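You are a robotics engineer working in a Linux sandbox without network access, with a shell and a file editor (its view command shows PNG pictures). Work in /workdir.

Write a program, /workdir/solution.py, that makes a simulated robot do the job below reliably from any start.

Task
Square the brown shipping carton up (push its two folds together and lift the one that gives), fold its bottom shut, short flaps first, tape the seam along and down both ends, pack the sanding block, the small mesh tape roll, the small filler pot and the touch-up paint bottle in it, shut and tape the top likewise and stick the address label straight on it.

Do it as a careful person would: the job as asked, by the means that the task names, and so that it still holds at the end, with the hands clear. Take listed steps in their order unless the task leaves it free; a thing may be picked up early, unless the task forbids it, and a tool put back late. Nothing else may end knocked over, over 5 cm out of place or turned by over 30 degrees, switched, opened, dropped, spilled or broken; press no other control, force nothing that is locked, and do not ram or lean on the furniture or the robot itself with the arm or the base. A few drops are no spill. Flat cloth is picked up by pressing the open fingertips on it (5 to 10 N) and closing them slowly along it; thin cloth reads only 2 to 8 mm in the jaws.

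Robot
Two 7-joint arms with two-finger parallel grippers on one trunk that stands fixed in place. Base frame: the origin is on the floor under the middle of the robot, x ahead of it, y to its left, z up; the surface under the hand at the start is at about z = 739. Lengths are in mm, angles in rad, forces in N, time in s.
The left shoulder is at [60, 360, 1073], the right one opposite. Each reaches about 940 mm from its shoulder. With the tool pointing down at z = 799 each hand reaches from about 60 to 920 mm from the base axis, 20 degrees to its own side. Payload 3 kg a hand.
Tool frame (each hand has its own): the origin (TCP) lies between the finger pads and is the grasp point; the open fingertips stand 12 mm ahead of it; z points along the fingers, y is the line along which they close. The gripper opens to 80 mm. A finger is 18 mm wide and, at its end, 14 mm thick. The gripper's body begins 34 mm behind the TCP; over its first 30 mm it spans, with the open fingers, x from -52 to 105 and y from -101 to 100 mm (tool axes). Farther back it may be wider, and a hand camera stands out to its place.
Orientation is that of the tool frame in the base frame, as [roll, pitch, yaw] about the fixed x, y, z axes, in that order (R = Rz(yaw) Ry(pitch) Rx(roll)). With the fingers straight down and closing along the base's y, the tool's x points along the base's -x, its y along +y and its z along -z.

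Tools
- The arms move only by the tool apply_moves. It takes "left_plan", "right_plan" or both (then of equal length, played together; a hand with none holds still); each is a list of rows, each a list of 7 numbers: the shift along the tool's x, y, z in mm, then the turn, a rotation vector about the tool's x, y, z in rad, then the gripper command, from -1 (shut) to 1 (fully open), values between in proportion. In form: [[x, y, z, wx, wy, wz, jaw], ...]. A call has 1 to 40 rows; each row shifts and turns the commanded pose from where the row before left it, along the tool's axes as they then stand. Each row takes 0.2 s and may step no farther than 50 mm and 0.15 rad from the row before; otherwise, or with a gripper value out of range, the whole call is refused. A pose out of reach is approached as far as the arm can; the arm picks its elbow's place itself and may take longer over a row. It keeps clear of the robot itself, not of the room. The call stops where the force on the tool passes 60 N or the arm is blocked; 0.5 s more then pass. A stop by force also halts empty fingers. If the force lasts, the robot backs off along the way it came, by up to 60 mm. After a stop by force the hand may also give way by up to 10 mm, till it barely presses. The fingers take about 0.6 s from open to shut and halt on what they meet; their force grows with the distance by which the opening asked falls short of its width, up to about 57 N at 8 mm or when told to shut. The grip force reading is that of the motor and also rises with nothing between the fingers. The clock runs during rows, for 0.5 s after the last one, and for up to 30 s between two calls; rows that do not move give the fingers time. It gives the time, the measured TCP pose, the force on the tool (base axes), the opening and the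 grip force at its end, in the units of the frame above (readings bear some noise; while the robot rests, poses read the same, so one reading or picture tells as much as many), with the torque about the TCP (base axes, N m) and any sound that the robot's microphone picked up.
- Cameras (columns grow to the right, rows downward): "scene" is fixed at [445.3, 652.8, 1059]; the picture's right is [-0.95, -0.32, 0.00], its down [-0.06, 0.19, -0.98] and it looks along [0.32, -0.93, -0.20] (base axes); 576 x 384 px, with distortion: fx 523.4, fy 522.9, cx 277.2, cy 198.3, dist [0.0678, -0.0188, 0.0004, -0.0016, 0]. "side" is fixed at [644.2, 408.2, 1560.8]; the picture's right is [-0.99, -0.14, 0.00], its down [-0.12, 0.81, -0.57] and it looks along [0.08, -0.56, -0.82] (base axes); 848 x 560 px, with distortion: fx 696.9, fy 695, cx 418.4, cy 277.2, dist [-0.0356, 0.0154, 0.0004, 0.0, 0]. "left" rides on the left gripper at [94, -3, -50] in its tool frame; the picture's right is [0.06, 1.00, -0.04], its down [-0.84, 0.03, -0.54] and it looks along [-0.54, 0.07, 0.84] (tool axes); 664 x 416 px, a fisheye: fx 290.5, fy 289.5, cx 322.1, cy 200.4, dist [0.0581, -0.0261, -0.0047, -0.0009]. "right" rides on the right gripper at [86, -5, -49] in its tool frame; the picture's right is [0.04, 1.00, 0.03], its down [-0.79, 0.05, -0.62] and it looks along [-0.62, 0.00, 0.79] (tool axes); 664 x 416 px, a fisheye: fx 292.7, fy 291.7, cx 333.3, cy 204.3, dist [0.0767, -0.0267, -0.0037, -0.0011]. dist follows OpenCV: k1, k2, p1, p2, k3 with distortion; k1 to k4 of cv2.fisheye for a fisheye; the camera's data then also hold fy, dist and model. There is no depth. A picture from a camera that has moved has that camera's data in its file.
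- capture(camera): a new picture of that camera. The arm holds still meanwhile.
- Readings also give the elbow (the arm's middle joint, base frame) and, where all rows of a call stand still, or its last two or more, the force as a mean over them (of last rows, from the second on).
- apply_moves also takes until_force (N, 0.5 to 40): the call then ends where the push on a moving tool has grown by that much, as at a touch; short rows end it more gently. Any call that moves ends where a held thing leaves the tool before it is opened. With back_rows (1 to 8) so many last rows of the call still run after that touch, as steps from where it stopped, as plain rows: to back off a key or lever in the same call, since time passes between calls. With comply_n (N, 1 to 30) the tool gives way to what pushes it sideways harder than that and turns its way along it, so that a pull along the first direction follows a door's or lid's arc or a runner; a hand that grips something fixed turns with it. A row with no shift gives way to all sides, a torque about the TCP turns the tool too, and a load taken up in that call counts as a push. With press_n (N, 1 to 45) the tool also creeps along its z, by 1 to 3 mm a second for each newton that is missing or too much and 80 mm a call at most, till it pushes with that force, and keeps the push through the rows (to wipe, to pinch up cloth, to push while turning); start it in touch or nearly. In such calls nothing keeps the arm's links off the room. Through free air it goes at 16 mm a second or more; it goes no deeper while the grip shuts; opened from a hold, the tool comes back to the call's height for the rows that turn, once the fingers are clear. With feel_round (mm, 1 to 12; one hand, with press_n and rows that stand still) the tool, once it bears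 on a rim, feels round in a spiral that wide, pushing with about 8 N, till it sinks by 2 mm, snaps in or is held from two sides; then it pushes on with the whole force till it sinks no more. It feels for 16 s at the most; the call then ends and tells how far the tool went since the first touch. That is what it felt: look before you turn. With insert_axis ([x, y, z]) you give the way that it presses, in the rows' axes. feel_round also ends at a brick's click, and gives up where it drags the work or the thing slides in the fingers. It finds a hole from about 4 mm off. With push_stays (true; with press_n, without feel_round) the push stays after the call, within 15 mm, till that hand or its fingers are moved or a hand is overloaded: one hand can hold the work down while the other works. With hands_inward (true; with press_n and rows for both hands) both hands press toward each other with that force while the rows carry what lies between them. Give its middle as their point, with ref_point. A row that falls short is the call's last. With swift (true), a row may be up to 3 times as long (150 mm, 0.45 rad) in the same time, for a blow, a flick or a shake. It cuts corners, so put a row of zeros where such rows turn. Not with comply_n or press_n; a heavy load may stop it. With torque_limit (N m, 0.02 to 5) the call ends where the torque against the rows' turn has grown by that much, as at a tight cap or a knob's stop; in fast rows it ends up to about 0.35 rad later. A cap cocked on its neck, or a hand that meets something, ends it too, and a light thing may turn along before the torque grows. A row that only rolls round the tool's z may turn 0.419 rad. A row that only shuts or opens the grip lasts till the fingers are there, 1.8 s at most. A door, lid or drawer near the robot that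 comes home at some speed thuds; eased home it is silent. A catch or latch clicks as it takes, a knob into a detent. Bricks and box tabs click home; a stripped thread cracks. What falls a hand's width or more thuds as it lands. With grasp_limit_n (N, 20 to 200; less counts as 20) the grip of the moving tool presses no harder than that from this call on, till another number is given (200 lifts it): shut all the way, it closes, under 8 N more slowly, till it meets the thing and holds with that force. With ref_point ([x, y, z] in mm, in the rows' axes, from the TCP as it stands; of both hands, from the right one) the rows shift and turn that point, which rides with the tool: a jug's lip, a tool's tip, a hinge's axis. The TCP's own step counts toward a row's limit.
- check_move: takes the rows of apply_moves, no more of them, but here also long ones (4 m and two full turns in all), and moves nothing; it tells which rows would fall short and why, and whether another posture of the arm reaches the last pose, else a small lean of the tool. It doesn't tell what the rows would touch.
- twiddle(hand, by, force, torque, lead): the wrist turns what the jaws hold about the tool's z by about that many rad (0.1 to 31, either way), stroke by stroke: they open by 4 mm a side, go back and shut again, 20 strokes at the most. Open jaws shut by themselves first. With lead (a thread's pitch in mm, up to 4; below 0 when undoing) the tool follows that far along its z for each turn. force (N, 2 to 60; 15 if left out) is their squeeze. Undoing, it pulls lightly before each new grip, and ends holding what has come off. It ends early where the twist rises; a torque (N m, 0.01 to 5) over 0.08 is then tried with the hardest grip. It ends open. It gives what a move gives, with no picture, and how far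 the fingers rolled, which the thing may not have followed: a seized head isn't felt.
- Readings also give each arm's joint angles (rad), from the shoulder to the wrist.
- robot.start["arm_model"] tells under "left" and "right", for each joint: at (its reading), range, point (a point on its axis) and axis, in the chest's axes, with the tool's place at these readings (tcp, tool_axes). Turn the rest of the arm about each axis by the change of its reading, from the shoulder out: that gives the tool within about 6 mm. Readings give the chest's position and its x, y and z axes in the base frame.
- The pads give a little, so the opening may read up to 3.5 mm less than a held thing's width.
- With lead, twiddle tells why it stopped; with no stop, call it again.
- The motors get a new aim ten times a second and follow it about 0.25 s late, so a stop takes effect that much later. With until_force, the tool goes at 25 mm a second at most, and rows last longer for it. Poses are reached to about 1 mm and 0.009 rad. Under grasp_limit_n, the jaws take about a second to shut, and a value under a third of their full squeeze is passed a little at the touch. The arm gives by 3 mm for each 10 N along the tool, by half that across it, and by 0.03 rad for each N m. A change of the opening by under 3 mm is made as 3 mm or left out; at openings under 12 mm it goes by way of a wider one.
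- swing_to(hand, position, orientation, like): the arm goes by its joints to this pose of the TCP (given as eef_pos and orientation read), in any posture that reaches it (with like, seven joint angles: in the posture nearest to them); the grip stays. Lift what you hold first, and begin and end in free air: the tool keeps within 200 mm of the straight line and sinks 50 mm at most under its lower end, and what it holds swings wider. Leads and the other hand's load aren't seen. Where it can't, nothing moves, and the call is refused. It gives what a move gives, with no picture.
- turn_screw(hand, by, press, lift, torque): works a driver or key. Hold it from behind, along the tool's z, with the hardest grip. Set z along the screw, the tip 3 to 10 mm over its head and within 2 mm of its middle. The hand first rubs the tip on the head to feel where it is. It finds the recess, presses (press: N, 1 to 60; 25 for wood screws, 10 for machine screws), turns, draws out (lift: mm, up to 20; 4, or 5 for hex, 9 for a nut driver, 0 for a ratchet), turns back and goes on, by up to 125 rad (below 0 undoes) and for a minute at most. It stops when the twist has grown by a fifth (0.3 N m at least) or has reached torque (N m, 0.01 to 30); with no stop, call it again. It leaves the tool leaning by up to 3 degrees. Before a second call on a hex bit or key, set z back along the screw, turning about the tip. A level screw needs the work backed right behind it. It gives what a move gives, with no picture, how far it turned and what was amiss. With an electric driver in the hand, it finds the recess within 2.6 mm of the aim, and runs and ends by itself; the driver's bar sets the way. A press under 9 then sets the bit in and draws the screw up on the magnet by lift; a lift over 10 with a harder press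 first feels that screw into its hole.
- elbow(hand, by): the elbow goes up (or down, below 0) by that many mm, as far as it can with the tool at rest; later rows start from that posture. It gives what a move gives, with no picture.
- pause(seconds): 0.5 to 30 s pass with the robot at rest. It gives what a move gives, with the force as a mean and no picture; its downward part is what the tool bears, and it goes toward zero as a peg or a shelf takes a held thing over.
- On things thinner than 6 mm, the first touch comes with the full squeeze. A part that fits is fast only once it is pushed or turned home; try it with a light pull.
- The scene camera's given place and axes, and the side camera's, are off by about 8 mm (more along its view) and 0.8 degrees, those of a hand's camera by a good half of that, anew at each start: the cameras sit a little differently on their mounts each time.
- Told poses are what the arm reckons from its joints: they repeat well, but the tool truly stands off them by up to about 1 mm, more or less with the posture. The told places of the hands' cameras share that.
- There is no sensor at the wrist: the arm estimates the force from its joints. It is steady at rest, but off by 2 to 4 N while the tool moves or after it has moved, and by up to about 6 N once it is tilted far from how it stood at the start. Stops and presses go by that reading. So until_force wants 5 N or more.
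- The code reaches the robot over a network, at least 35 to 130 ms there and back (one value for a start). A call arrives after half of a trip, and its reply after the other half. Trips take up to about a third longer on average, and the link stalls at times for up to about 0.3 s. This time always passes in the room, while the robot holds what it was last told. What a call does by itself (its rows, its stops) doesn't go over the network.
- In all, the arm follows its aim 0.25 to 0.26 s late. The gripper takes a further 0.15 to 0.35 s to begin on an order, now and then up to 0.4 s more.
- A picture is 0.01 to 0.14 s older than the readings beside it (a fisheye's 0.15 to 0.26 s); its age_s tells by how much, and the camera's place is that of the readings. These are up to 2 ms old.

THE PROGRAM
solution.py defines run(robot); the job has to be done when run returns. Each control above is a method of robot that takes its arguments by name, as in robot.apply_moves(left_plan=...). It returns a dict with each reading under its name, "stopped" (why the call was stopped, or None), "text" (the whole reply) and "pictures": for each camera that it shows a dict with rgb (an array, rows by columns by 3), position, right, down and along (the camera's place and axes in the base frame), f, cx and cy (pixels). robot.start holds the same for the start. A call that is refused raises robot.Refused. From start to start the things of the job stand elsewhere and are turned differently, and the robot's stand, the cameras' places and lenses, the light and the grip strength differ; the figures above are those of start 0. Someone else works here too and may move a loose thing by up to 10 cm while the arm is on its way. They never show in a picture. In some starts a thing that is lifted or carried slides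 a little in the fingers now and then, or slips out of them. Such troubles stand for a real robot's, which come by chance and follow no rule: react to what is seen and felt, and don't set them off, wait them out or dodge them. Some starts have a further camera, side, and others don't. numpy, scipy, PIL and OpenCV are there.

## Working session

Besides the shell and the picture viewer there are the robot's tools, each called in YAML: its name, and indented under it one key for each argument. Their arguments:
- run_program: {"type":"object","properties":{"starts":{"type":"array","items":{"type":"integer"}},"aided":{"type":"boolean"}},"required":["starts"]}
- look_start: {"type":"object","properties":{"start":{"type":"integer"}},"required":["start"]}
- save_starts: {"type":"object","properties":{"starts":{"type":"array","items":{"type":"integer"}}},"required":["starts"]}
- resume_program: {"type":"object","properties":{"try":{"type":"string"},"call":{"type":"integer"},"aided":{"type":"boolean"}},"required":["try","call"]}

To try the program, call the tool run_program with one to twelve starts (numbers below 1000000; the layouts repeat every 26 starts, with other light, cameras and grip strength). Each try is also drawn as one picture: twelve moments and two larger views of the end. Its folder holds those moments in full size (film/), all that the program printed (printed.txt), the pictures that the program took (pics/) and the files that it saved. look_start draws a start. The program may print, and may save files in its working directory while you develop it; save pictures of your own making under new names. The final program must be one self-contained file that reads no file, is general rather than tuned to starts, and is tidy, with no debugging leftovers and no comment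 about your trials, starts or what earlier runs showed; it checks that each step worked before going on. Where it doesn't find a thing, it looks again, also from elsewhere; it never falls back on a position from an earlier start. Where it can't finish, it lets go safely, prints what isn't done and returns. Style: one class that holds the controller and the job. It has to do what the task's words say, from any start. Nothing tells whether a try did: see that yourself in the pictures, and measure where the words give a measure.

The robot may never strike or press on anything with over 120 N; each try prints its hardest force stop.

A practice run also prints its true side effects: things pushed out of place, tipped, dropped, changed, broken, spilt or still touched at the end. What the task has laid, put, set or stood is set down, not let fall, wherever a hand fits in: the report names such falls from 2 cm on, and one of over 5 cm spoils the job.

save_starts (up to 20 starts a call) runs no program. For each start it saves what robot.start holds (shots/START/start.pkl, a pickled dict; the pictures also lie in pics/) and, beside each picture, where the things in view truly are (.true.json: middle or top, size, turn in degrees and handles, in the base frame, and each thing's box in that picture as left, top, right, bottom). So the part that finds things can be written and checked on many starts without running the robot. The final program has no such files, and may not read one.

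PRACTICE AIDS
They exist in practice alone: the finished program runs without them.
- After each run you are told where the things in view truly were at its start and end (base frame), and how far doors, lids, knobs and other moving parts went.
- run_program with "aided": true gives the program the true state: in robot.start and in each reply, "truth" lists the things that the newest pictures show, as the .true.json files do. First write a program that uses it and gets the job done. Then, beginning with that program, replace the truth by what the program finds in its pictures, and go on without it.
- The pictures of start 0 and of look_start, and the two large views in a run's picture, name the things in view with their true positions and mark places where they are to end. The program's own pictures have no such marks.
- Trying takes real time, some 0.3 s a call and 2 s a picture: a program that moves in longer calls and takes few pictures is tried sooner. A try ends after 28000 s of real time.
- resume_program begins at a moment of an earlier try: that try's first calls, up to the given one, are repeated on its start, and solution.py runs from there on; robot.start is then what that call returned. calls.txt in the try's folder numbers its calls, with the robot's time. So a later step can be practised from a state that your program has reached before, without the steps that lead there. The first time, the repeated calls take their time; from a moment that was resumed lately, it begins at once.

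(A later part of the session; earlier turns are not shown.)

```bash
cd /workdir && sed -n 1,380p dev/job.py
```

```text
"""Squares a flat carton up, shuts and tapes its bottom, packs it, shuts and tapes its top, and labels it.

Things are found by fitting their edges to the pictures of the two hand cameras. Most moves are laid out in the
carton's frame: u to the robot's right, v away from it along the seam, heights over the bench. Units are mm, degrees and N.
"""
import itertools
import re
from contextlib import suppress
from functools import partial
from types import SimpleNamespace as Thing

import cv2
import numpy as np
from scipy.ndimage import gaussian_filter, gaussian_filter1d
from scipy.optimize import least_squares
from scipy.signal import fftconvolve
from scipy.spatial.transform import Rotation

UP = np.array([0., 0., 1.])
HANDS = ('left', 'right')
FLAPS = ('left', 'far', 'right', 'near')
WORK_YAW = -10
# Heights of the upper flaps' hinges: while the carton stands on its open top flaps, and once it stands on its bottom.
UPSIDE_DOWN, UPRIGHT = 186, 103
# The label's height on its feeder, and the tray's rough half sides.
FEEDER, TRAY = 75, np.array([95, 147])
# The tape gun's roller in the frame of the hand that holds it.
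ROLLER = np.array([-175, -33.5, 0])
# Rough width, length and height of the goods.
SIZES = {'roll': (57, 57, 48), 'bottle': (48, 48, 62), 'pot': (56, 56, 52), 'block': (52, 90, 26)}
# Colours: log red over green, log blue over green, and their spreads.
TINTS = {'roll': (.07, -.6, .12, .22), 'bottle': (-.42, .5, .3, .25), 'pot': (1, -.02, .3, .22), 'block': (.51, -.19, .14, .16),
         'tape gun': (.85, -.1, .35, .22), 'label': (0, 0, .12, .15)}
# Where the cameras are moved on a first, second, ... attempt.
ELSEWHERE = np.array([(0, 0, 0), (-40, 50, 25), (20, -45, 10), (-70, -20, 50), (10, 70, 40)])


def check(condition, complaint):
    if not condition:
        raise RuntimeError(complaint)


# ---- geometry

def unit(v):
    v = np.asarray(v, float)
    return v / np.linalg.norm(v)


def sin(deg):
    return np.sin(np.radians(deg))


def cos(deg):
    return np.cos(np.radians(deg))


def rot(axis, deg):
    return Rotation.from_rotvec(unit(axis) * np.radians(deg)).as_matrix()


def pose(point, R, tip=(0, 0, 0)):
    """The pose with axes R that brings its own point `tip` to `point`."""
    T = np.eye(4)
    T[:3, :3] = R
    T[:3, 3] = point - R @ np.asarray(tip, float)
    return T


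def axes(z, x):
    z = unit(z)
    x = unit(np.asarray(x) - z * np.dot(x, z))
    return np.column_stack([x, np.cross(z, x), z])


def between(A, B, s):
    w = Rotation.from_matrix(A[:3, :3].T @ B[:3, :3]).as_rotvec()
    return pose(A[:3, 3] * (1 - s) + B[:3, 3] * s, A[:3, :3] @ Rotation.from_rotvec(w * s).as_matrix())


def shifted(T, by):
    return pose(T[:3, 3] + by, T[:3, :3])


def apart(A, B):
    return np.linalg.norm(A[:3, 3] - B[:3, 3]), Rotation.from_matrix(A[:3, :3].T @ B[:3, :3]).magnitude()


def outside(offsets, yaw, half):
    """How far these offsets from a rectangle's middle lie outside of it, seen from above; below zero within it."""
    d = abs(offsets @ rot(UP, yaw))[..., :2] - half
    return np.linalg.norm(np.maximum(d, 0), axis=-1) + np.minimum(d.max(axis=-1), 0)


# ---- pictures

def pixels(view, points):
    """Where these points show in a fisheye picture; far outside of it if they don't."""
    p = (np.asarray(points, float) - view.eye) @ view.R
    r = np.hypot(p[..., 0], p[..., 1]) + 1e-9
    t = np.arctan2(r, p[..., 2])
    spread = np.where(t < 1.03, t * np.polyval(view.lens, t * t), 9)
    return (p[..., :2] * (spread / r)[..., None] * view.f + view.c).astype(np.float32)


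def rays(view, places):
    """The directions, in the camera's axes, of these places in its picture."""
    a = (np.asarray(places, float) - view.c) / view.f
    spread = np.linalg.norm(a, axis=-1, keepdims=True) + 1e-9
    t = np.linspace(0, 1.2, 200)
    t = np.interp(spread, t * np.polyval(view.lens, t * t), t)
    return np.concatenate([a / spread * np.sin(t), np.cos(t)], -1)


def sample(image, places):
    return cv2.remap(image, places.astype(np.float32), None, cv2.INTER_LINEAR)


def outline(points):
    """A line through these points, as short strokes."""
    return np.stack([points[:-1], points[1:]], 1)


def box(middle, sides, eye, count=6):
    """The edges of a box with these three half sides; those hidden from the eye are NaN."""
    seen, edges = np.linalg.solve(np.transpose(sides), eye - middle), []
    for i, s, t in itertools.product(range(3), (-1, 1), (-1, 1)):
        centre = middle + s * sides[i - 1] + t * sides[i - 2] + (0 if max(s * seen[i - 1], t * seen[i - 2]) > 1 else np.nan)
        edges.append(outline(np.linspace(centre - sides[i], centre + sides[i], count + 1)))
    return np.concatenate(edges)


def ring(middle, a, b, first=0, last=360, count=20):
    angles = np.linspace(first, last, count + 1)[:, None]
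    return outline(middle + cos(angles) * a + sin(angles) * b)


def drum(middle, half, radius, eye):
    """The silhouette of a cylinder whose axis reaches `half` to either side of its middle."""
    half = half * np.sign((eye - middle) @ half)
    side = radius * unit(np.cross(half, eye - middle))
    front = np.cross(side, unit(half))
    limit = np.degrees(np.arccos(min(radius ** 2 / ((eye - middle) @ front), 1)))
    flanks = [outline(middle + cos(limit) * front + s * sin(limit) * side + np.linspace(-half, half, 6)) for s in (-1, 1)]
    return np.concatenate([ring(middle + half, front, side, limit, 360 - limit, 12), ring(middle - half, front, side, -limit, limit, 8), *flanks])


def likeness(tone, tint):
    """From 0 to 1, how near these colours are to a thing's: log red and blue over green, and their spreads."""
    return np.exp(-.5 * (((tone[..., 1:] / 2 - tint[:2]) / tint[2:]) ** 2).sum(-1))


def edge_profiles(view, strokes, reach):
    """How clear an edge the view shows along each stroke, moved sideways by -reach to reach pixels."""
    way = strokes[:, 1] - strokes[:, 0]
    normal = way[:, ::-1] * [1, -1] / np.linalg.norm(way, axis=1, keepdims=True)
    places = np.linspace(strokes[:, 0], strokes[:, 1], 8, axis=1)[:, :, None] + np.arange(-reach, reach + 1)[:, None] * normal[:, None, None]
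    tone, clear = (sample(image, places.reshape(len(way), -1, 2)).reshape(*places.shape[:3], -1) for image in (view.tone, view.clear))
    step = np.linalg.norm(np.gradient(tone.mean(1), axis=1), axis=2)
    around = gaussian_filter1d(step, 5, axis=1)
    return (step - around) / (around + .012) * clear.min((1, 3)), normal


def fit(views, model, guess, spread):
    """The numbers, within their spread of the guess, for which the model's edges show best; and how clearly they do."""
    best, spread, random = np.array(guess, float), np.array(spread, float), np.random.default_rng(0)
    for share in (1, .3, .1, .03):
        trials = random.uniform(-share, share, (int(3000 + 27000 * share), len(best))).astype(np.float32)
        trials[0] = 0
        scores, count = -(((best - guess) / spread + trials) ** 2).sum(1), 0
        for view in views:
            strokes = np.array([pixels(view, model(best + d, view.eye)) for d in [0 * spread, *np.diag(spread / 100)]])
            usable = np.isfinite(strokes).all((0, 2, 3)) & (np.linalg.norm(strokes[0, :, 0] - strokes[0, :, 1], axis=1) > 2.5)
            usable &= sample(view.clear, np.nan_to_num(strokes[0])).all(1)
            if usable.any():
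                strokes = strokes[:, usable]
                moves = 100 * (strokes[1:] - strokes[0]).mean(2)
                reach = int(min(share * np.linalg.norm(moves, axis=2).sum(0).max(), 250)) + 12
                profiles, normal = edge_profiles(view, strokes[0], reach)
                for profile, move in zip(gaussian_filter1d(profiles, reach / 40, axis=1), (moves * normal).sum(2).T):
                    scores += np.interp(trials @ move, np.arange(-reach, reach + 1), profile)
                count += usable.sum()
        best += trials[scores.argmax()] * spread
    return best, scores.max() / (count + 8)


def best_fit(views, model, guesses, spread, enough=np.inf):
    """The clearest fit from these guesses, or the first one that is clear enough."""
    best = None, -np.inf
    for guess in guesses:
        if best[1] < enough:
            best = max(best, fit(views, model, guess, spread), key=lambda found: found[1])
    return best


def sweep(views, height, model, yaws, tint, patch=(0, 33), step=3):
    """Searches the whole bench, at this height, for the model's outline from above with a round patch of this tint in it."""
    xs, ys = np.arange(420, 1050, step), np.arange(-860, 640, step)
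    plane = np.stack(np.meshgrid(xs, ys, [height]), -1)[:, :, 0]
    edges, alike, weights = 0, 0, .5
    for view in views:
        places = pixels(view, plane)
        tone = sample(view.tone, places)
        weight = cv2.erode(sample(view.clear, places), None) * np.minimum(350 / np.linalg.norm(plane - view.eye, axis=2), 1) ** 3
        down, along = np.gradient(tone, axis=(0, 1))
        slope = ((along + 1j * down) ** 2).sum(2)
        edges, weights = edges + weight * slope / (abs(slope) + .002), weights + weight
        alike = alike + weight * (likeness(tone, tint) if tint else 1)
    radius = step * np.hypot(*np.mgrid[-15:16, -15:16])
    patch = ((radius >= patch[0]) & (radius <= patch[1])).astype(float)
    alike, edges = cv2.filter2D(alike / weights, -1, patch / patch.sum()), gaussian_filter(edges / weights, .8)
    best = -1, None
    for yaw in yaws:
        strokes = model((0, 0, yaw), np.array([1, 1, 1e6])) @ [1, 1j, 0] / step
        strokes = strokes[abs(strokes[:, 1] - strokes[:, 0]) > .5]
        way, dots = strokes[:, 1] - strokes[:, 0], np.linspace(*strokes.T, 30).round()
        rows, columns = int(abs(dots.imag).max()), int(abs(dots.real).max())
        stencil = np.zeros((2 * rows + 1, 2 * columns + 1), complex)
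        np.add.at(stencil, (rows - dots.imag.astype(int), columns - dots.real.astype(int)), -way.conj() ** 2 / abs(way))
        score = fftconvolve(edges, stencil / abs(stencil).sum(), 'same').real * alike
        row, column = np.unravel_index(score.argmax(), score.shape)
        best = max(best, (score.max(), [xs[column], ys[row], yaw]))
    return best[::-1]


class Packer:
    def __init__(self, robot):
        self.robot = robot
        self.now = robot.start
        self.heard = []
        self.jaw = {h: 80. for h in HANDS}
        self.aim = {h: self.at(h) for h in HANDS}
        self.unsure = {h: False for h in HANDS}
        self.arms = robot.start['arm_model']
        self.shoulder = {h: np.add(robot.start['chest position'], self.arms[h]['point'][0]) for h in HANDS}
        self.mount = {h: np.zeros(6) for h in HANDS}
        self.elsewhere = ELSEWHERE[0]
        self.table = 739.
        self.rim = UPSIDE_DOWN
        self.packed = {}
        self.roller = None

    def steps(self):
        return [('squaring the carton up', self.erect),
                ('standing it on its top', self.stand),
                ('folding its bottom', self.fold),
                ('taping its bottom', partial(self.insist, self.seal)),
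                ('turning it over', self.turn_over),
                ('packing the goods', self.pack),
                ('folding its top', self.fold),
                ('taping its top', partial(self.insist, self.seal)),
                ('sticking the label on', partial(self.insist, self.label))]

    def work(self):
        steps = self.steps()
        for done, (_, step) in enumerate(steps):
            try:
                step()
            except Exception as trouble:
                print(f'Stopped: {trouble}. Not done:', ', '.join(name for name, _ in steps[done:]))
                return self.let_go()
        print('The carton is packed, taped and labelled.')

    def insist(self, step, *args):
        """Does a step that begins by looking; if it fails, lets go and starts it over, looking from elsewhere."""
        for attempt, self.elsewhere in enumerate(ELSEWHERE, 1):
            try:
                return step(*args)
            except RuntimeError as trouble:
                if attempt == len(ELSEWHERE):
                    raise
                print(f'Trying again: {trouble}.')
                self.let_go()

    def let_go(self):
        """Gets both hands up and clear of the work, and lays the tape gun back if it is held."""
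        for hand in HANDS[::-1]:
            try:
                T = self.aim[hand]
                if hand == 'right' and self.roller is not None and self.gap(hand) > 12:
                    T = shifted(T, max(self.table + self.rim + 40 - T[2] @ [*self.roller, 1], 0) * UP)
                    self.go(right=[T, shifted(T, 120 * self.u)], speed=100)
                    self.return_gun()
                else:
                    self.go(jaw={hand: min(self.gap(hand) + 15, 80)}, wait=3)
                    T = shifted(T, max(self.table + 300 - T[2, 3], 0) * UP)
                    outward = max(100 - T[1, 3], 0) if hand == 'left' else min(-340 - T[1, 3], 0)
                    self.go(**{hand: [T, shifted(T, [0, outward, 0])]}, speed=100)
            except (RuntimeError, self.robot.Refused) as trouble:
                print(f'While letting go: {trouble}.')
        self.roller = None

    # ---- moving

    def call(self, name, **args):
        reply = getattr(self.robot, name)(**args)
        if 'left_eef_pos' in reply:
            self.now = reply
        self.heard += re.findall(r'\b(?:rip|snap)\b', reply['text'])
        return reply

    def at(self, hand):
        return pose(np.array(self.now[hand + '_eef_pos']), Rotation.from_euler('xyz', self.now[hand + '_orientation']).as_matrix())

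    def force(self, hand):
        return np.array(self.now[hand + '_contact_force'])

    def gap(self, hand):
        return self.now[hand + '_finger_gap']

    def give(self, hand):
        """How far the hand is pushed off its aim."""
        return (self.at(hand) - self.aim[hand])[:3, 3]

    def go(self, left=None, right=None, jaw=None, speed=240., turn=.74, wait=0, **options):
        """Moves the hands through their poses in step, with the jaws' openings in mm; tells if a touch that was asked for ended it."""
        ways = {h: p if isinstance(p, list) else [p] for h, p in zip(HANDS, (left, right)) if p is not None}
        for h in jaw or {}:
            self.jaw[h] = jaw[h]
            ways.setdefault(h, [self.aim[h]])
        track = [{h: self.aim[h] for h in ways}]
        for i in range(max(map(len, ways.values()))):
            legs = {h: (track[-1][h], way[min(i, len(way) - 1)]) for h, way in ways.items()}
            far, angle = np.max([apart(*leg) for leg in legs.values()], axis=0)
            n = max(1, int(np.ceil(max(far / speed, angle / turn) * 5 - 1e-6)))
            track += [{h: between(*leg, (k + 1) / n) for h, leg in legs.items()} for k in range(n)]
        goal, track = track[-1], track[1:] + track[-1:] * wait
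        for _ in range(5):
            while track:
                track = self.follow(track, options)
                if self.now['stopped']:
                    check('until_force' in options, self.now['stopped'])
                    return True
            far, angle = np.max([apart(self.aim[h], T) for h, T in goal.items()], axis=0)
            if far > 8 or angle > .06:
                track = [goal]
        check(far < 40, 'a pose is out of reach')
        return False

    def follow(self, track, options):
        """Goes along the track as far as one call can, up to the first row that falls short; gives the rest of the track."""
        ways, plans = {h: [self.aim[h]] for h in track[0]}, {h + '_plan': [] for h in track[0]}
        for poses, (h, way) in itertools.product(track[:40], ways.items()):
            far, angle = apart(way[-1], poses[h])
            way.append(between(way[-1], poses[h], 1 / max(1, far / 49, angle / .149)))
            step = np.linalg.inv(way[-2]) @ way[-1]
            plans[h + '_plan'].append(np.r_[step[:3, 3], Rotation.from_matrix(step[:3, :3]).as_rotvec(), self.jaw[h] / 40 - 1].tolist())
        count = min([len(way) - 1, *map(int, re.findall(r'fall short: row (\d+)', self.call('check_move', **plans)['text']))])
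        reply = self.call('apply_moves', **{name: rows[:count] for name, rows in plans.items()}, **options)
        for h, way in ways.items():
            load = np.linalg.norm(self.force(h))
            cut_short = bool(reply['stopped']) or h + ' hand out of reach' in reply['text'] or apart(self.at(h), way[count])[0] > 5 + load
            self.aim[h] = self.at(h) if cut_short or self.unsure[h] and load < 4 else way[count]
            self.unsure[h] = cut_short or self.unsure[h] and (load >= 4 or apart(way[0], way[count])[0] < 15)
        return track[count:]

    def unwind(self, hand):
        """Brings an arm that has wound itself up back into its plain posture, if it can."""
        angles, T = self.now[hand + '_joint angles'], self.aim[hand]
        if abs(angles[2]) > .45 or abs(angles[4]) > 1:
            x, y, _ = T[:3, 3] - self.shoulder[hand]
            like = [float(np.arctan2(y, x) * np.sign(self.arms[hand]['axis'][0][2])), .2, 0, 2, 0, 1, 0]
            with suppress(self.robot.Refused):
                self.call('swing_to', hand=hand, position=T[:3, 3].tolist(), orientation=Rotation.from_matrix(T[:3, :3]).as_euler('xyz').tolist(), like=like)

    def both(self, way, **options):
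        """Moves both hands; way(side) gives the left one's poses for -1, the right one's for 1."""
        return self.go(way(-1), way(1), **options)

    def touch(self, hand, T):
        """Feels its way down to about this pose, backs off, and tells how far above the pose it met something."""
        check(self.go(**{hand: shifted(T, -12 * UP)}, speed=12, until_force=6), f'the {hand} hand felt no bench')
        level = self.at(hand)[2, 3] - T[2, 3]
        self.go(**{hand: shifted(T, (level + 20) * UP)})
        return level

    def bear(self, hand, push):
        """Lowers a hand that rests on the carton till it presses with about this force."""
        for _ in range(4):
            missing = push - self.force(hand)[2]
```

```bash
cd /workdir && sed -n 380,740p dev/job.py
```

```text
            missing = push - self.force(hand)[2]
            if missing > 3:
                self.go(**{hand: shifted(self.aim[hand], -missing / 3.5 * UP)}, speed=20)
        check(self.force(hand)[2] > push / 2, f"the {hand} hand doesn't feel the carton")

    # ---- seeing

    def set_camera(self, view):
        picture, error = view.picture, self.mount[view.hand]
        R = np.column_stack([picture[k] for k in ('right', 'down', 'along')])
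        view.eye, view.R = picture['position'] + R @ error[:3], R @ Rotation.from_rotvec(error[3:] / 600).as_matrix()

    def view(self, hand, picture):
        """A picture made ready for measuring; `clear` is where neither the fingers nor the lens's rim are in the way."""
        view = Thing(hand=hand, picture=picture, f=np.array([picture['f'], picture['fy']]), c=np.array([picture['cx'], picture['cy']]), lens=[*picture['dist'][::-1], 1])
        self.set_camera(view)
        red, green, blue = cv2.split(np.log(cv2.GaussianBlur(picture['rgb'].astype(np.float32), None, .7) + 8))
        view.tone = cv2.merge([(red + green + blue) / 3, 2 * (red - green), 2 * (blue - green)])
        clear = (rays(view, np.stack(np.indices(red.shape)[::-1], -1))[..., 2] > .55).astype(np.uint8)
        for s in (-1, 1):
            finger = np.array([(x, s * (self.gap(hand) / 2 + y), z, 1) for x in (-11, 11) for y, z in ((0, 13), (15, 13), (24, -12), (27, -22), (0, -22), (0, -30))])
            corners = pixels(view, finger @ self.at(hand)[:3].T).astype(np.int32)
            cv2.fillConvexPoly(clear, cv2.convexHull(corners[abs(corners).max(1) < 900]), 0)
        view.clear = cv2.erode(clear, np.ones((7, 7)), borderValue=0)
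        return view

    def calibrate(self, views):
        """Finds how the cameras truly sit on the hands, from marks that show in several views."""
        marks, pairs = [], []
        for view in views:
            found, looks = cv2.SIFT_create(1500, contrastThreshold=.01).detectAndCompute(cv2.cvtColor(view.picture['rgb'], cv2.COLOR_RGB2GRAY), None)
            ways = rays(view, np.array([mark.pt for mark in found]) - .25)
            marks.append((ways[ways[:, 2] > .52], looks[ways[:, 2] > .52]))
        for i, j in itertools.combinations(range(len(views)), 2):
            same = np.array([(a.queryIdx, a.trainIdx) for a, b in cv2.BFMatcher().knnMatch(marks[i][1], marks[j][1], 2) if a.distance < .75 * b.distance], int).reshape(-1, 2)
            a, b = marks[i][0][same[:, 0]], marks[j][0][same[:, 1]]
            moved = np.linalg.norm(a - b, axis=1) > .03
            pairs.append((i, j, a[moved], b[moved]))

        def misses(errors):
            self.mount = dict(zip(HANDS, errors.reshape(2, 6)))
            out = []
            for view in views:
                self.set_camera(view)
            for i, j, a, b in pairs:
                a, b, base = a @ views[i].R.T, b @ views[j].R.T, views[j].eye - views[i].eye
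                m, n = np.cross(base, a), np.cross(base, b)
                out.append(300 * (m * b).sum(1) / np.sqrt((m * m + n * n).sum(1) + 1e3))
            return np.concatenate(out)
        errors = np.zeros(12)
        for gate in (15, 5, 2, 1.2):
            near = abs(misses(errors)) < gate
            errors = least_squares(lambda e: np.r_[misses(e)[near], e / 10], errors, loss='cauchy', f_scale=gate / 4).x
        misses(errors)

    def look(self, *hands):
        self.call('pause', seconds=.5)
        return [self.view(hand, self.call('capture', camera=hand)['pictures'][hand]) for hand in hands]

    def lookout(self, x, y, up, turn=0, pitch=0):
        return pose(self.elsewhere + [x, y, self.table + up], rot(UP, turn) @ rot([0, 1, 0], pitch) @ axes(-UP, [-1, 0, 0]))

    def bench_edges(self, numbers, eye):
        x, y, yaw = numbers
        return outline(np.linspace([0, -450, 0], [0, 450, 0], 25) @ rot(UP, -yaw) + [x, y, self.table])

    def tray_edges(self, numbers, eye):
        x, y, yaw, *larger = (*numbers, 0, 0)[:5]
        return box(np.array([x, y, self.table + 6]), (rot(UP, yaw) * [*(TRAY + larger), 6]).T, eye)

    def label_edges(self, height, numbers, eye):
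        x, y, yaw = numbers
        return box(np.array([x, y, self.table + height]), (rot(UP, yaw) * [57, 38, .05]).T, eye)

    def ground(self, x, y):
        """This spot on the bench, or in the tray."""
        in_tray = outside(np.array([x, y, 0]) - [*self.tray[:2], 0], self.tray[2], TRAY + self.tray[3:]) < 0
        return np.array([x, y, self.table + 6 * in_tray])

    def good_edges(self, name, lying, numbers, eye):
        x, y, yaw, *larger = (*numbers, 0, 0, 0)[:6]
        half = np.add(SIZES[name][::-1 if lying else 1], larger) / 2
        middle, sides = self.ground(x, y) + half[2] * UP, (rot(UP, yaw) * half).T
        if name == 'block':
            return box(middle, sides, eye, 4)
        return drum(middle, sides[0], half[2], eye) if lying else drum(middle, sides[2], half[0], eye)

    def blank_edges(self, numbers, eye):
        """The flat carton's outline and the two slots in its upper layer."""
        x, y, yaw, rise = (*numbers, 0)[:4]
        top = [(-34, 136, 12), (202, 136, 13), (202, -136, 13), (-34, -136, 12)], [(-36, 132, 12), (-202, 132, 7), (-202, -132, 7), (-36, -132, 12)]
        lines = [leg for part in top for leg in zip(part, part[1:])] + [((u, 52 * s, 12), (u, 132 * s, 12)) for u in (-36.5, -32) for s in (-1, 1)]
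        return np.concatenate([outline(np.linspace(a, b, 9)) for a, b in lines]) @ rot(UP, 90 - yaw) + [x, y, self.table + rise]

    def carton_edges(self, bent, numbers, eye):
        """The standing carton's walls, and those of its upper flaps that aren't named as bent."""
        x, y, yaw, skew = numbers
        ways = np.array([rot(UP, yaw + 90 - 90 * i + skew * (1 - i % 2))[:, 0] for i in range(4)])
        edges = []
        for i, flap in enumerate(FLAPS):
            out, half, low = (123.5, 85, 5) if i % 2 else (88.5, 120, 0)
            foot = np.array([x, y, self.table + low]) + out * ways[i] + np.outer([-half, half], ways[i - 1])
            top = foot + (self.rim - 1.6 * low + (0 if flap in bent else 85 - low)) * UP
            facing = (eye - foot[0]) @ ways[i] > 0
            for line in (top, foot, *zip(foot, top)):
                edges.append(outline(np.linspace(*line, 8)) + (0 if facing or line is top else np.nan))
        return np.concatenate(edges)

    def gun_edges(self, numbers, eye):
        """Handle, roll, hub and roller of the lying tape gun; the numbers are the roll's place and the nose's direction."""
        middle, (x, y, z) = np.array([*numbers[:2], self.table + 29]), rot(UP, numbers[2]).T
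        return np.concatenate([box(middle - 126 * x - 26 * y, [62 * x, 10 * y, 14 * z], eye), drum(middle, 25 * z, 54.5, eye),
                               ring(middle + 25 * z, 37.5 * x, 37.5 * y), drum(middle + 109 * x - 62 * y, 26 * z, 12.5, eye)])

    def handle_edges(self, numbers, eye):
        """The long edges of the held gun's handle; the numbers are the tool's y and z of its axis at x = 30 and at x = 110."""
        tool = self.at('right')
        axis = np.linspace([30, *numbers[:2]], [110, *numbers[2:]], 14)
        return np.concatenate([outline(axis + [0, side, -9]) for side in (-10, 10)]) @ tool[:3, :3].T + tool[:3, 3]

    def find(self, name, views, model, height, yaws, spread):
        """Searches the bench for a thing whose top is at about this height, and gives its model's numbers."""
        guess, score = sweep(views, self.table + height, model, yaws, TINTS.get(name))
        numbers, clarity = fit(views, model, np.pad(guess, (0, len(spread) - 3)), spread)
        check(score > .04 and clarity > .42, f'the {name} was not found')
        return numbers

    def confirm(self, name, views, model, numbers, spread, least):
        """Measures a thing anew from close by, where it was seen before."""
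        numbers, clarity = fit(views, model, numbers, spread)
        check(clarity > least, f'the {name} is not where it was')
        return numbers

    def find_good(self, name, views):
        """Finds a good, standing or on its side; a lying one is measured as a box, its width along its axis."""
        found, least = None, .42
        for lying in (False, True):
            size, circular, model = SIZES[name][::-1 if lying else 1], name != 'block' and not lying, partial(self.good_edges, name, lying)
            guess, score = sweep(views, self.table + 6 + size[2] / (1 + lying), model, [0] if circular else range(0, 180, 6),
                                 TINTS[name], (20, 27) if name == 'roll' and circular else (0, 20))
            if lying:
                guess, _ = best_fit(views, model, [[*guess[:2], yaw] for yaw in range(0, 180, 20)], [24, 24, 14])
            numbers, clarity = fit(views, model, [*guess, 0, 0, 0], [10, 10, 8, 8, 10, 8])
            if score > .04 and clarity > least:
                width, length, height = size + numbers[3:] + [1.5, 1.5, 2 * (name == 'block')]
                found, least = Thing(model=model, numbers=numbers, place=self.ground(*numbers[:2]) + height * UP, yaw=numbers[2],
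                                     width=width, length=width if circular else length, height=height), 1.2 * clarity
        check(found, f'the {name} was not found')
        return found

    def find_gun(self, views):
        return self.find('tape gun', views, self.gun_edges, 50, range(-180, 180, 4), [10, 10, 5])

    def survey(self):
        views = []
        for left, right in (((520, 250, 280), (520, -450, 280)), ((640, 60, 240, -60), (660, -500, 220, -50)),
                            ((680, 180, 200, 50), (640, -360, 240, 60)), ((600, 60, 270, 0, 22), (640, -330, 270, 0, 22))):
            self.go(self.lookout(*left), self.lookout(*right), jaw={'left': 80, 'right': 80})
            views += self.look(*HANDS)
        self.calibrate(views)
        *centre, yaw, rise = self.find('flat carton', views, self.blank_edges, 11, range(-70, 71, 2), [14, 14, 3, 16])
        self.table += rise
        self.place(centre, yaw)
        x, y, yaw = self.find("bench's edge", views, self.bench_edges, 0, np.arange(-20, 20.1, .5), [8, 1, 1])
        self.edge, self.inward = np.array([x, y, 0]), rot(UP, yaw)[:, 0]
        self.tray = self.find('tray', views[::2], self.tray_edges, 10, range(0, 180, 3), [14, 14, 3, 14, 16])
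        self.goods = {name: self.find_good(name, views[::2]) for name in SIZES}
        self.gun = self.gun_home = self.find_gun(views[1::2])

    def locate(self, bent, *hands):
        """Measures where the standing carton is, with these flaps bent; a free left hand looks again from elsewhere if need be."""
        model, views, lookout = partial(self.carton_edges, bent), [], self.aim['left']
        guesses = [[*self.spot(right, away, 0)[:2], self.yaw + turn, -3 if self.rim == UPSIDE_DOWN else 2]
                   for turn, right, away in itertools.product((0, -20, 20), (0, -55, 55), (0, -55, 55))]
        for shift in ELSEWHERE[:3 if 'left' in hands else 1]:
            if shift.any():
                self.go(left=shifted(lookout, shift))
            views += self.look(*hands)
            numbers, clarity = fit(views, model, best_fit(views, model, guesses, [36, 36, 12, 1.5], .65)[0], [8, 8, 3, 1])
            if clarity > .38:
                self.place(numbers, numbers[2])
                return views
        check(False, "the carton doesn't show as it should stand")

    # ---- the carton's frame

    def place(self, centre, yaw):
        self.centre, self.yaw = np.array([centre[0], centre[1], self.table]), yaw
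        self.v = np.array([cos(yaw), sin(yaw), 0])
        self.u = np.cross(self.v, UP)

    def spot(self, right, away, up):
        return self.centre + right * self.u + away * self.v + up * UP

    def across(self, lean=0, pitch=0):
        """Fingers down, closing across the carton; lean moves the wrist right, pitch toward the robot."""
        return rot(self.v, lean) @ rot(self.u, pitch) @ axes(-UP, -self.v)

    def along(self, side, lean=0, pitch=0):
        """Fingers down, closing along the carton, the camera and the lean toward that side."""
        return rot(self.v, side * lean) @ rot(self.u, pitch) @ axes(-UP, side * self.u)

    def aside(self, side):
        """Where a hand waits, with the carton in view."""
        return pose(max(self.site, self.centre, key=lambda p: -side * p[1]) + [-120, -side * 240 + 30, self.rim + 170], axes(-UP, [-1, 0, 0]))

    def ready(self):
        self.both(self.aside, jaw={'left': 80, 'right': 80})
        for hand in HANDS:
            self.unwind(hand)

    # ---- squaring up

    def erect(self):
        self.insist(self.take_folds)
        self.square()
        self.brace()
        self.steer()

    def choose_site(self):
        """A place that both arms reach well, within the flat carton's own outline or well clear of the goods."""
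        turn = abs(self.yaw - WORK_YAW)
        room = 190 - 89 * cos(turn) - 124 * sin(turn)
        spots = np.array([self.spot(a, b, 0) for a in np.arange(-200, room, 4) for b in range(-150, 1, 5)])
        stretch = np.linalg.norm((spots - self.shoulder['left'])[:, :2], axis=1)
        gaps = {name: outside(g.place - spots, WORK_YAW, [130, 89]) for name, g in self.goods.items()}
        crowded = np.maximum(np.minimum((self.centre - spots) @ self.u - room, 125 - np.min(list(gaps.values()), axis=0)), 110 - gaps['block'])
        cost = (5 * np.maximum(88 - (spots - self.edge) @ self.inward, 0) + 5 * np.maximum(crowded, 0) + np.maximum(2 * (stretch - 758), .5 * (758 - stretch))
                + .5 * abs(645 - spots[:, 0]) + 3 * np.maximum(606 - spots[:, 0], 0) + .1 * np.linalg.norm(spots - self.centre, axis=1))
        self.site = spots[cost.argmin()]

    def plan_room(self):
        """Chooses where along the left fold to take hold, and how far to slide the flat carton for both hands to get at it."""
        right, away, hook = np.meshgrid(np.arange(-40, 61, 5), np.arange(-100, 21, 5), np.arange(-40, 41, 5))

        def crowding(discs, us, vs, margin):
            total = 0
            for place, r in discs:
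                a, b = (place - self.centre) @ self.u - right, (place - self.centre) @ self.v - away
                total = total + np.maximum(margin + r - np.hypot(a - np.clip(a, *us), b - np.clip(b, *vs)), 0)
            return total
        middle = self.spot(right[..., None], away[..., None], 0)
        finger = middle - 221 * self.u + (hook[..., None] + 8) * self.v
        wrist = finger + 21 * self.u - 80 * self.v
        tall = [(g.place, g.width / 2) for name, g in self.goods.items() if name != 'block']
        gun = [(x, -26, 12) for x in range(-177, -60, 20)] + [(0, 0, 54), (63, -40, 25), (107, -60, 13), (95, -35, 8)]
        gun = [([*self.gun[:2], 0] + rot(UP, self.gun[2]) @ [x, y, 0], r) for x, y, r in gun]
        cost = (crowding(tall, (-280, -200), (hook - 45, hook + 15), 8) + crowding(gun, (0, 205), (-136, 136), 8)
                + crowding(gun, (200, 232), (hook / 3 - 42, hook / 3 + 42), 8)
                + np.maximum(20 - outside(finger - [*self.tray[:2], 0], self.tray[2], TRAY + self.tray[3:]), 0)
                + np.maximum(np.linalg.norm((wrist - self.shoulder['left'])[..., :2], axis=-1) - 765, 0)
                + 2 * np.maximum(85 - (middle - self.edge) @ self.inward, 0) + .5 * np.maximum(-.4 * away - right, 0)
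                + .05 * np.hypot(right, away) + .3 * np.maximum(away, 0) + 3 * (np.hypot(right, away) > 0) + .02 * abs(hook + 15))
        right, away, self.hook = (float(a.flat[cost.argmin()]) for a in (right, away, hook))
        return right, away

    def slide(self, right, away, height):
        """Drags the carton over the bench, the right fingertips pressed down to this height on it."""
        def finger(aside, up):
            return pose(self.spot(aside, 0, height + up), self.across(), (0, 0, 12))
        self.go(left=pose(self.spot(min(right, 0) - 300, -130, 280), self.across()))
        self.go(right=[finger(0, 100), finger(0, 20)], jaw={'right': 80})
        self.go(right=finger(0, 0), speed=50)
        self.bear('right', 14)
        self.go(right=[shifted(self.aim['right'], right * self.u + away * self.v + up * UP) for up in (0, 25)], speed=50)
        self.go(right=finger(100, 190))
        self.place(self.spot(right, away, 0), self.yaw)

    def lifter(self, right, up, lean):
        """The left hand with the inner edge of its left fingertip there."""
        return pose(self.spot(right, self.hook, up), self.across(-lean, 20), (8, 40, 12))

    def stop(self, right, up, lean):
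        """The right hand with the left edges of both fingertips there."""
        return pose(self.spot(right, self.hook / 3, up), self.along(1, lean), (-9, 0, 12))

    def take_folds(self):
        """Finds everything, and feels for the bench beside the flat carton's two folds."""
        self.survey()
        self.choose_site()
        for _ in range(2):
            right, away = self.plan_room()
            if right or away:
                self.slide(right, away, 8)
                self.survey()
        self.go([self.lifter(-205, up, 7) for up in (120, 80)], [self.stop(217, up, -18) for up in (120, 80)], jaw={'right': 50})
        self.confirm('flat carton', self.look(*HANDS), self.blank_edges, [*self.centre[:2], self.yaw], [6, 6, 1.5], .42)
        check(not self.go(self.lifter(-212, 9, 7), self.stop(215, 7, -18), until_force=8), 'something is in the way beside the folds')
        levels = self.touch('left', self.lifter(-212, 2, 7)), self.touch('right', self.stop(215, 0, -18))
        check(np.ptp(levels) < 5, 'a finger came down on something other than the bench')
        self.table = self.site[2] = self.table + np.mean(levels)
        self.place(self.centre, self.yaw)

    def square(self):
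        """Pushes the folds together and lifts the left one, till the carton lies as a square tube under the left hand."""
        def arc(t, press=0):
            foot = np.interp(t, [15, 25, 40, 65], [205, 150, 85, 10])
            squeeze = np.interp(t, [13, 25, 45], [8, 4, 3])
            lean = np.interp(t, [15, 35, 45, 68, 82, 90], [-18, -6, 3, 22, 24, 37])
            climb = max(0, 117 * sin(lean) - 55 * cos(lean) - 3)
            heel = max(0, 43 * cos(lean) - 52 * sin(lean) - (43 * sin(lean) + 52 * cos(lean)) * cos(t) / sin(t))
            return (self.lifter(foot - 170 - (240 - squeeze) * cos(t), 4 + (240 - squeeze) * sin(t) - press, np.interp(t, [13, 40, 55, 73], [7, 20, 20, 5])),
                    self.stop(foot + 4 * sin(t) - (squeeze + climb) * cos(t) + heel + 2 * (lean < -10), 4.5 + 18 * max(0, sin(lean)) + climb, lean))
        self.go(self.lifter(-212, 2.5, 7), self.stop(215, 2.5, -18), speed=60)
        for squeeze, lift in ((4, 0), (5, 10), (7, 55), (10, 55), (12, 55)):
            self.go(self.lifter(squeeze - 205, 2.5 + lift, 7), self.stop(208 - squeeze, 2.5, -18), speed=40)
        self.go(*map(list, zip(*[arc(t) for t in range(15, 71, 5)], arc(74), arc(74, 4))), speed=80)
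        self.go(*map(list, zip(*[arc(t, 4) for t in (78, 82, 86, 90)])), speed=80)
        self.bear('left', 18)
        self.place(self.spot(-73, 0, 0), self.yaw)

    def brace(self):
        """Creases the upper short flap of the bottom into the tube, where it keeps the tube from falling flat again."""
        def presser(right, up):
            return pose(self.spot(right, 0, up), self.along(1, 40), (9, 0, 12))

        def folder(t, off=0):
            return pose(self.spot(0, -46 - 50 * cos(t) - (2 + off) * sin(t), 246 - 50 * sin(t) + (2 + off) * cos(t)), self.along(-1, 0, 40), (0, -40, 12))
        self.go(right=[shifted(self.aim['right'], 15 * self.u), presser(125, 275), presser(61, 275)], jaw={'right': 70})
        self.go(right=[presser(61, 247), presser(62, 239)], speed=60)
        self.bear('right', 19)
        ways_out = 6 * UP, 27 * UP - 15 * self.u, 52 * UP - 60 * self.v - 40 * self.u
        self.go(left=[shifted(self.aim['left'], by) for by in ways_out] + [shifted(folder(0, 40), -60 * self.u), folder(0, 20)])
        self.go(left=[folder(t) for t in range(0, 101, 10)], speed=80)
        self.go(left=[folder(t, 10) for t in range(100, 19, -20)] + [folder(0, 40), self.aside(-1)])
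        self.go(right=[presser(37, 245), presser(37, 280), presser(170, 280)], speed=150)

    def steer(self):
        """Pinches the lying tube's right flap and slides the tube to the site."""
        def pinch(up):
            return pose(self.spot(65, -108, 234 + up), self.across(-5))
        self.go(right=[pinch(70), pinch(0)], jaw={'right': 80})
        self.go(jaw={'right': 0}, wait=3)
        check(self.gap('right') > 1, "the carton didn't stay open")
        self.place(self.site + 18 * self.u, WORK_YAW)
        self.go(right=pinch(0), speed=80, turn=.4)
        self.go(jaw={'right': 60}, wait=2)
        self.go(right=pinch(70))
        self.place(self.site, WORK_YAW)

    # ---- turning

    def tip(self, depth, height, grip, roll, slant, site):
        """Takes the carton between both hands, gives it a quarter turn with its near side going up, and sets it down at the site."""
        def clamp(side, out, turned, lift=0):
            middle = self.spot(0, 0, (height * cos(turned) + depth * sin(turned)) / 2 + lift)
            R = rot(self.u, -turned - roll) @ axes(self.v * sin(slant) - side * self.u * cos(slant), -self.v)
            return pose(middle + rot(self.u, -turned) @ (side * (89 + out) * self.u + grip[0] * self.v + grip[1] * UP), R, (9, 0, 12))
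        self.both(lambda s: [clamp(s, 70, 90 - roll, 120), clamp(s, 60, 0, 45), clamp(s, 40, 0)], jaw={'left': 0, 'right': 80})
        self.both(lambda s: clamp(s, -8, 0), speed=60)
        check((self.force('right') - self.force('left')) @ self.u > 8, "the hands don't feel the carton between them")
        self.both(lambda s: clamp(s, -8, 0, 25))
        self.place(site, WORK_YAW)
        self.both(lambda s: [clamp(s, -8, t, 25) for t in range(0, 91, 15)])
        self.both(lambda s: [clamp(s, -8, 90, -2), clamp(s, 25, 90)], speed=60)
        self.both(lambda s: [clamp(s, 60, 90, 30), clamp(s, 70, 90 - roll, 170)])

    def stand(self):
        """Stands the tube on its top flaps, far enough out for the right arm to get the tape gun behind it."""
        self.tip(271, 248, (-9, 57), 0, 13, self.site + max(645 - self.site[0], 0) * self.v)
```

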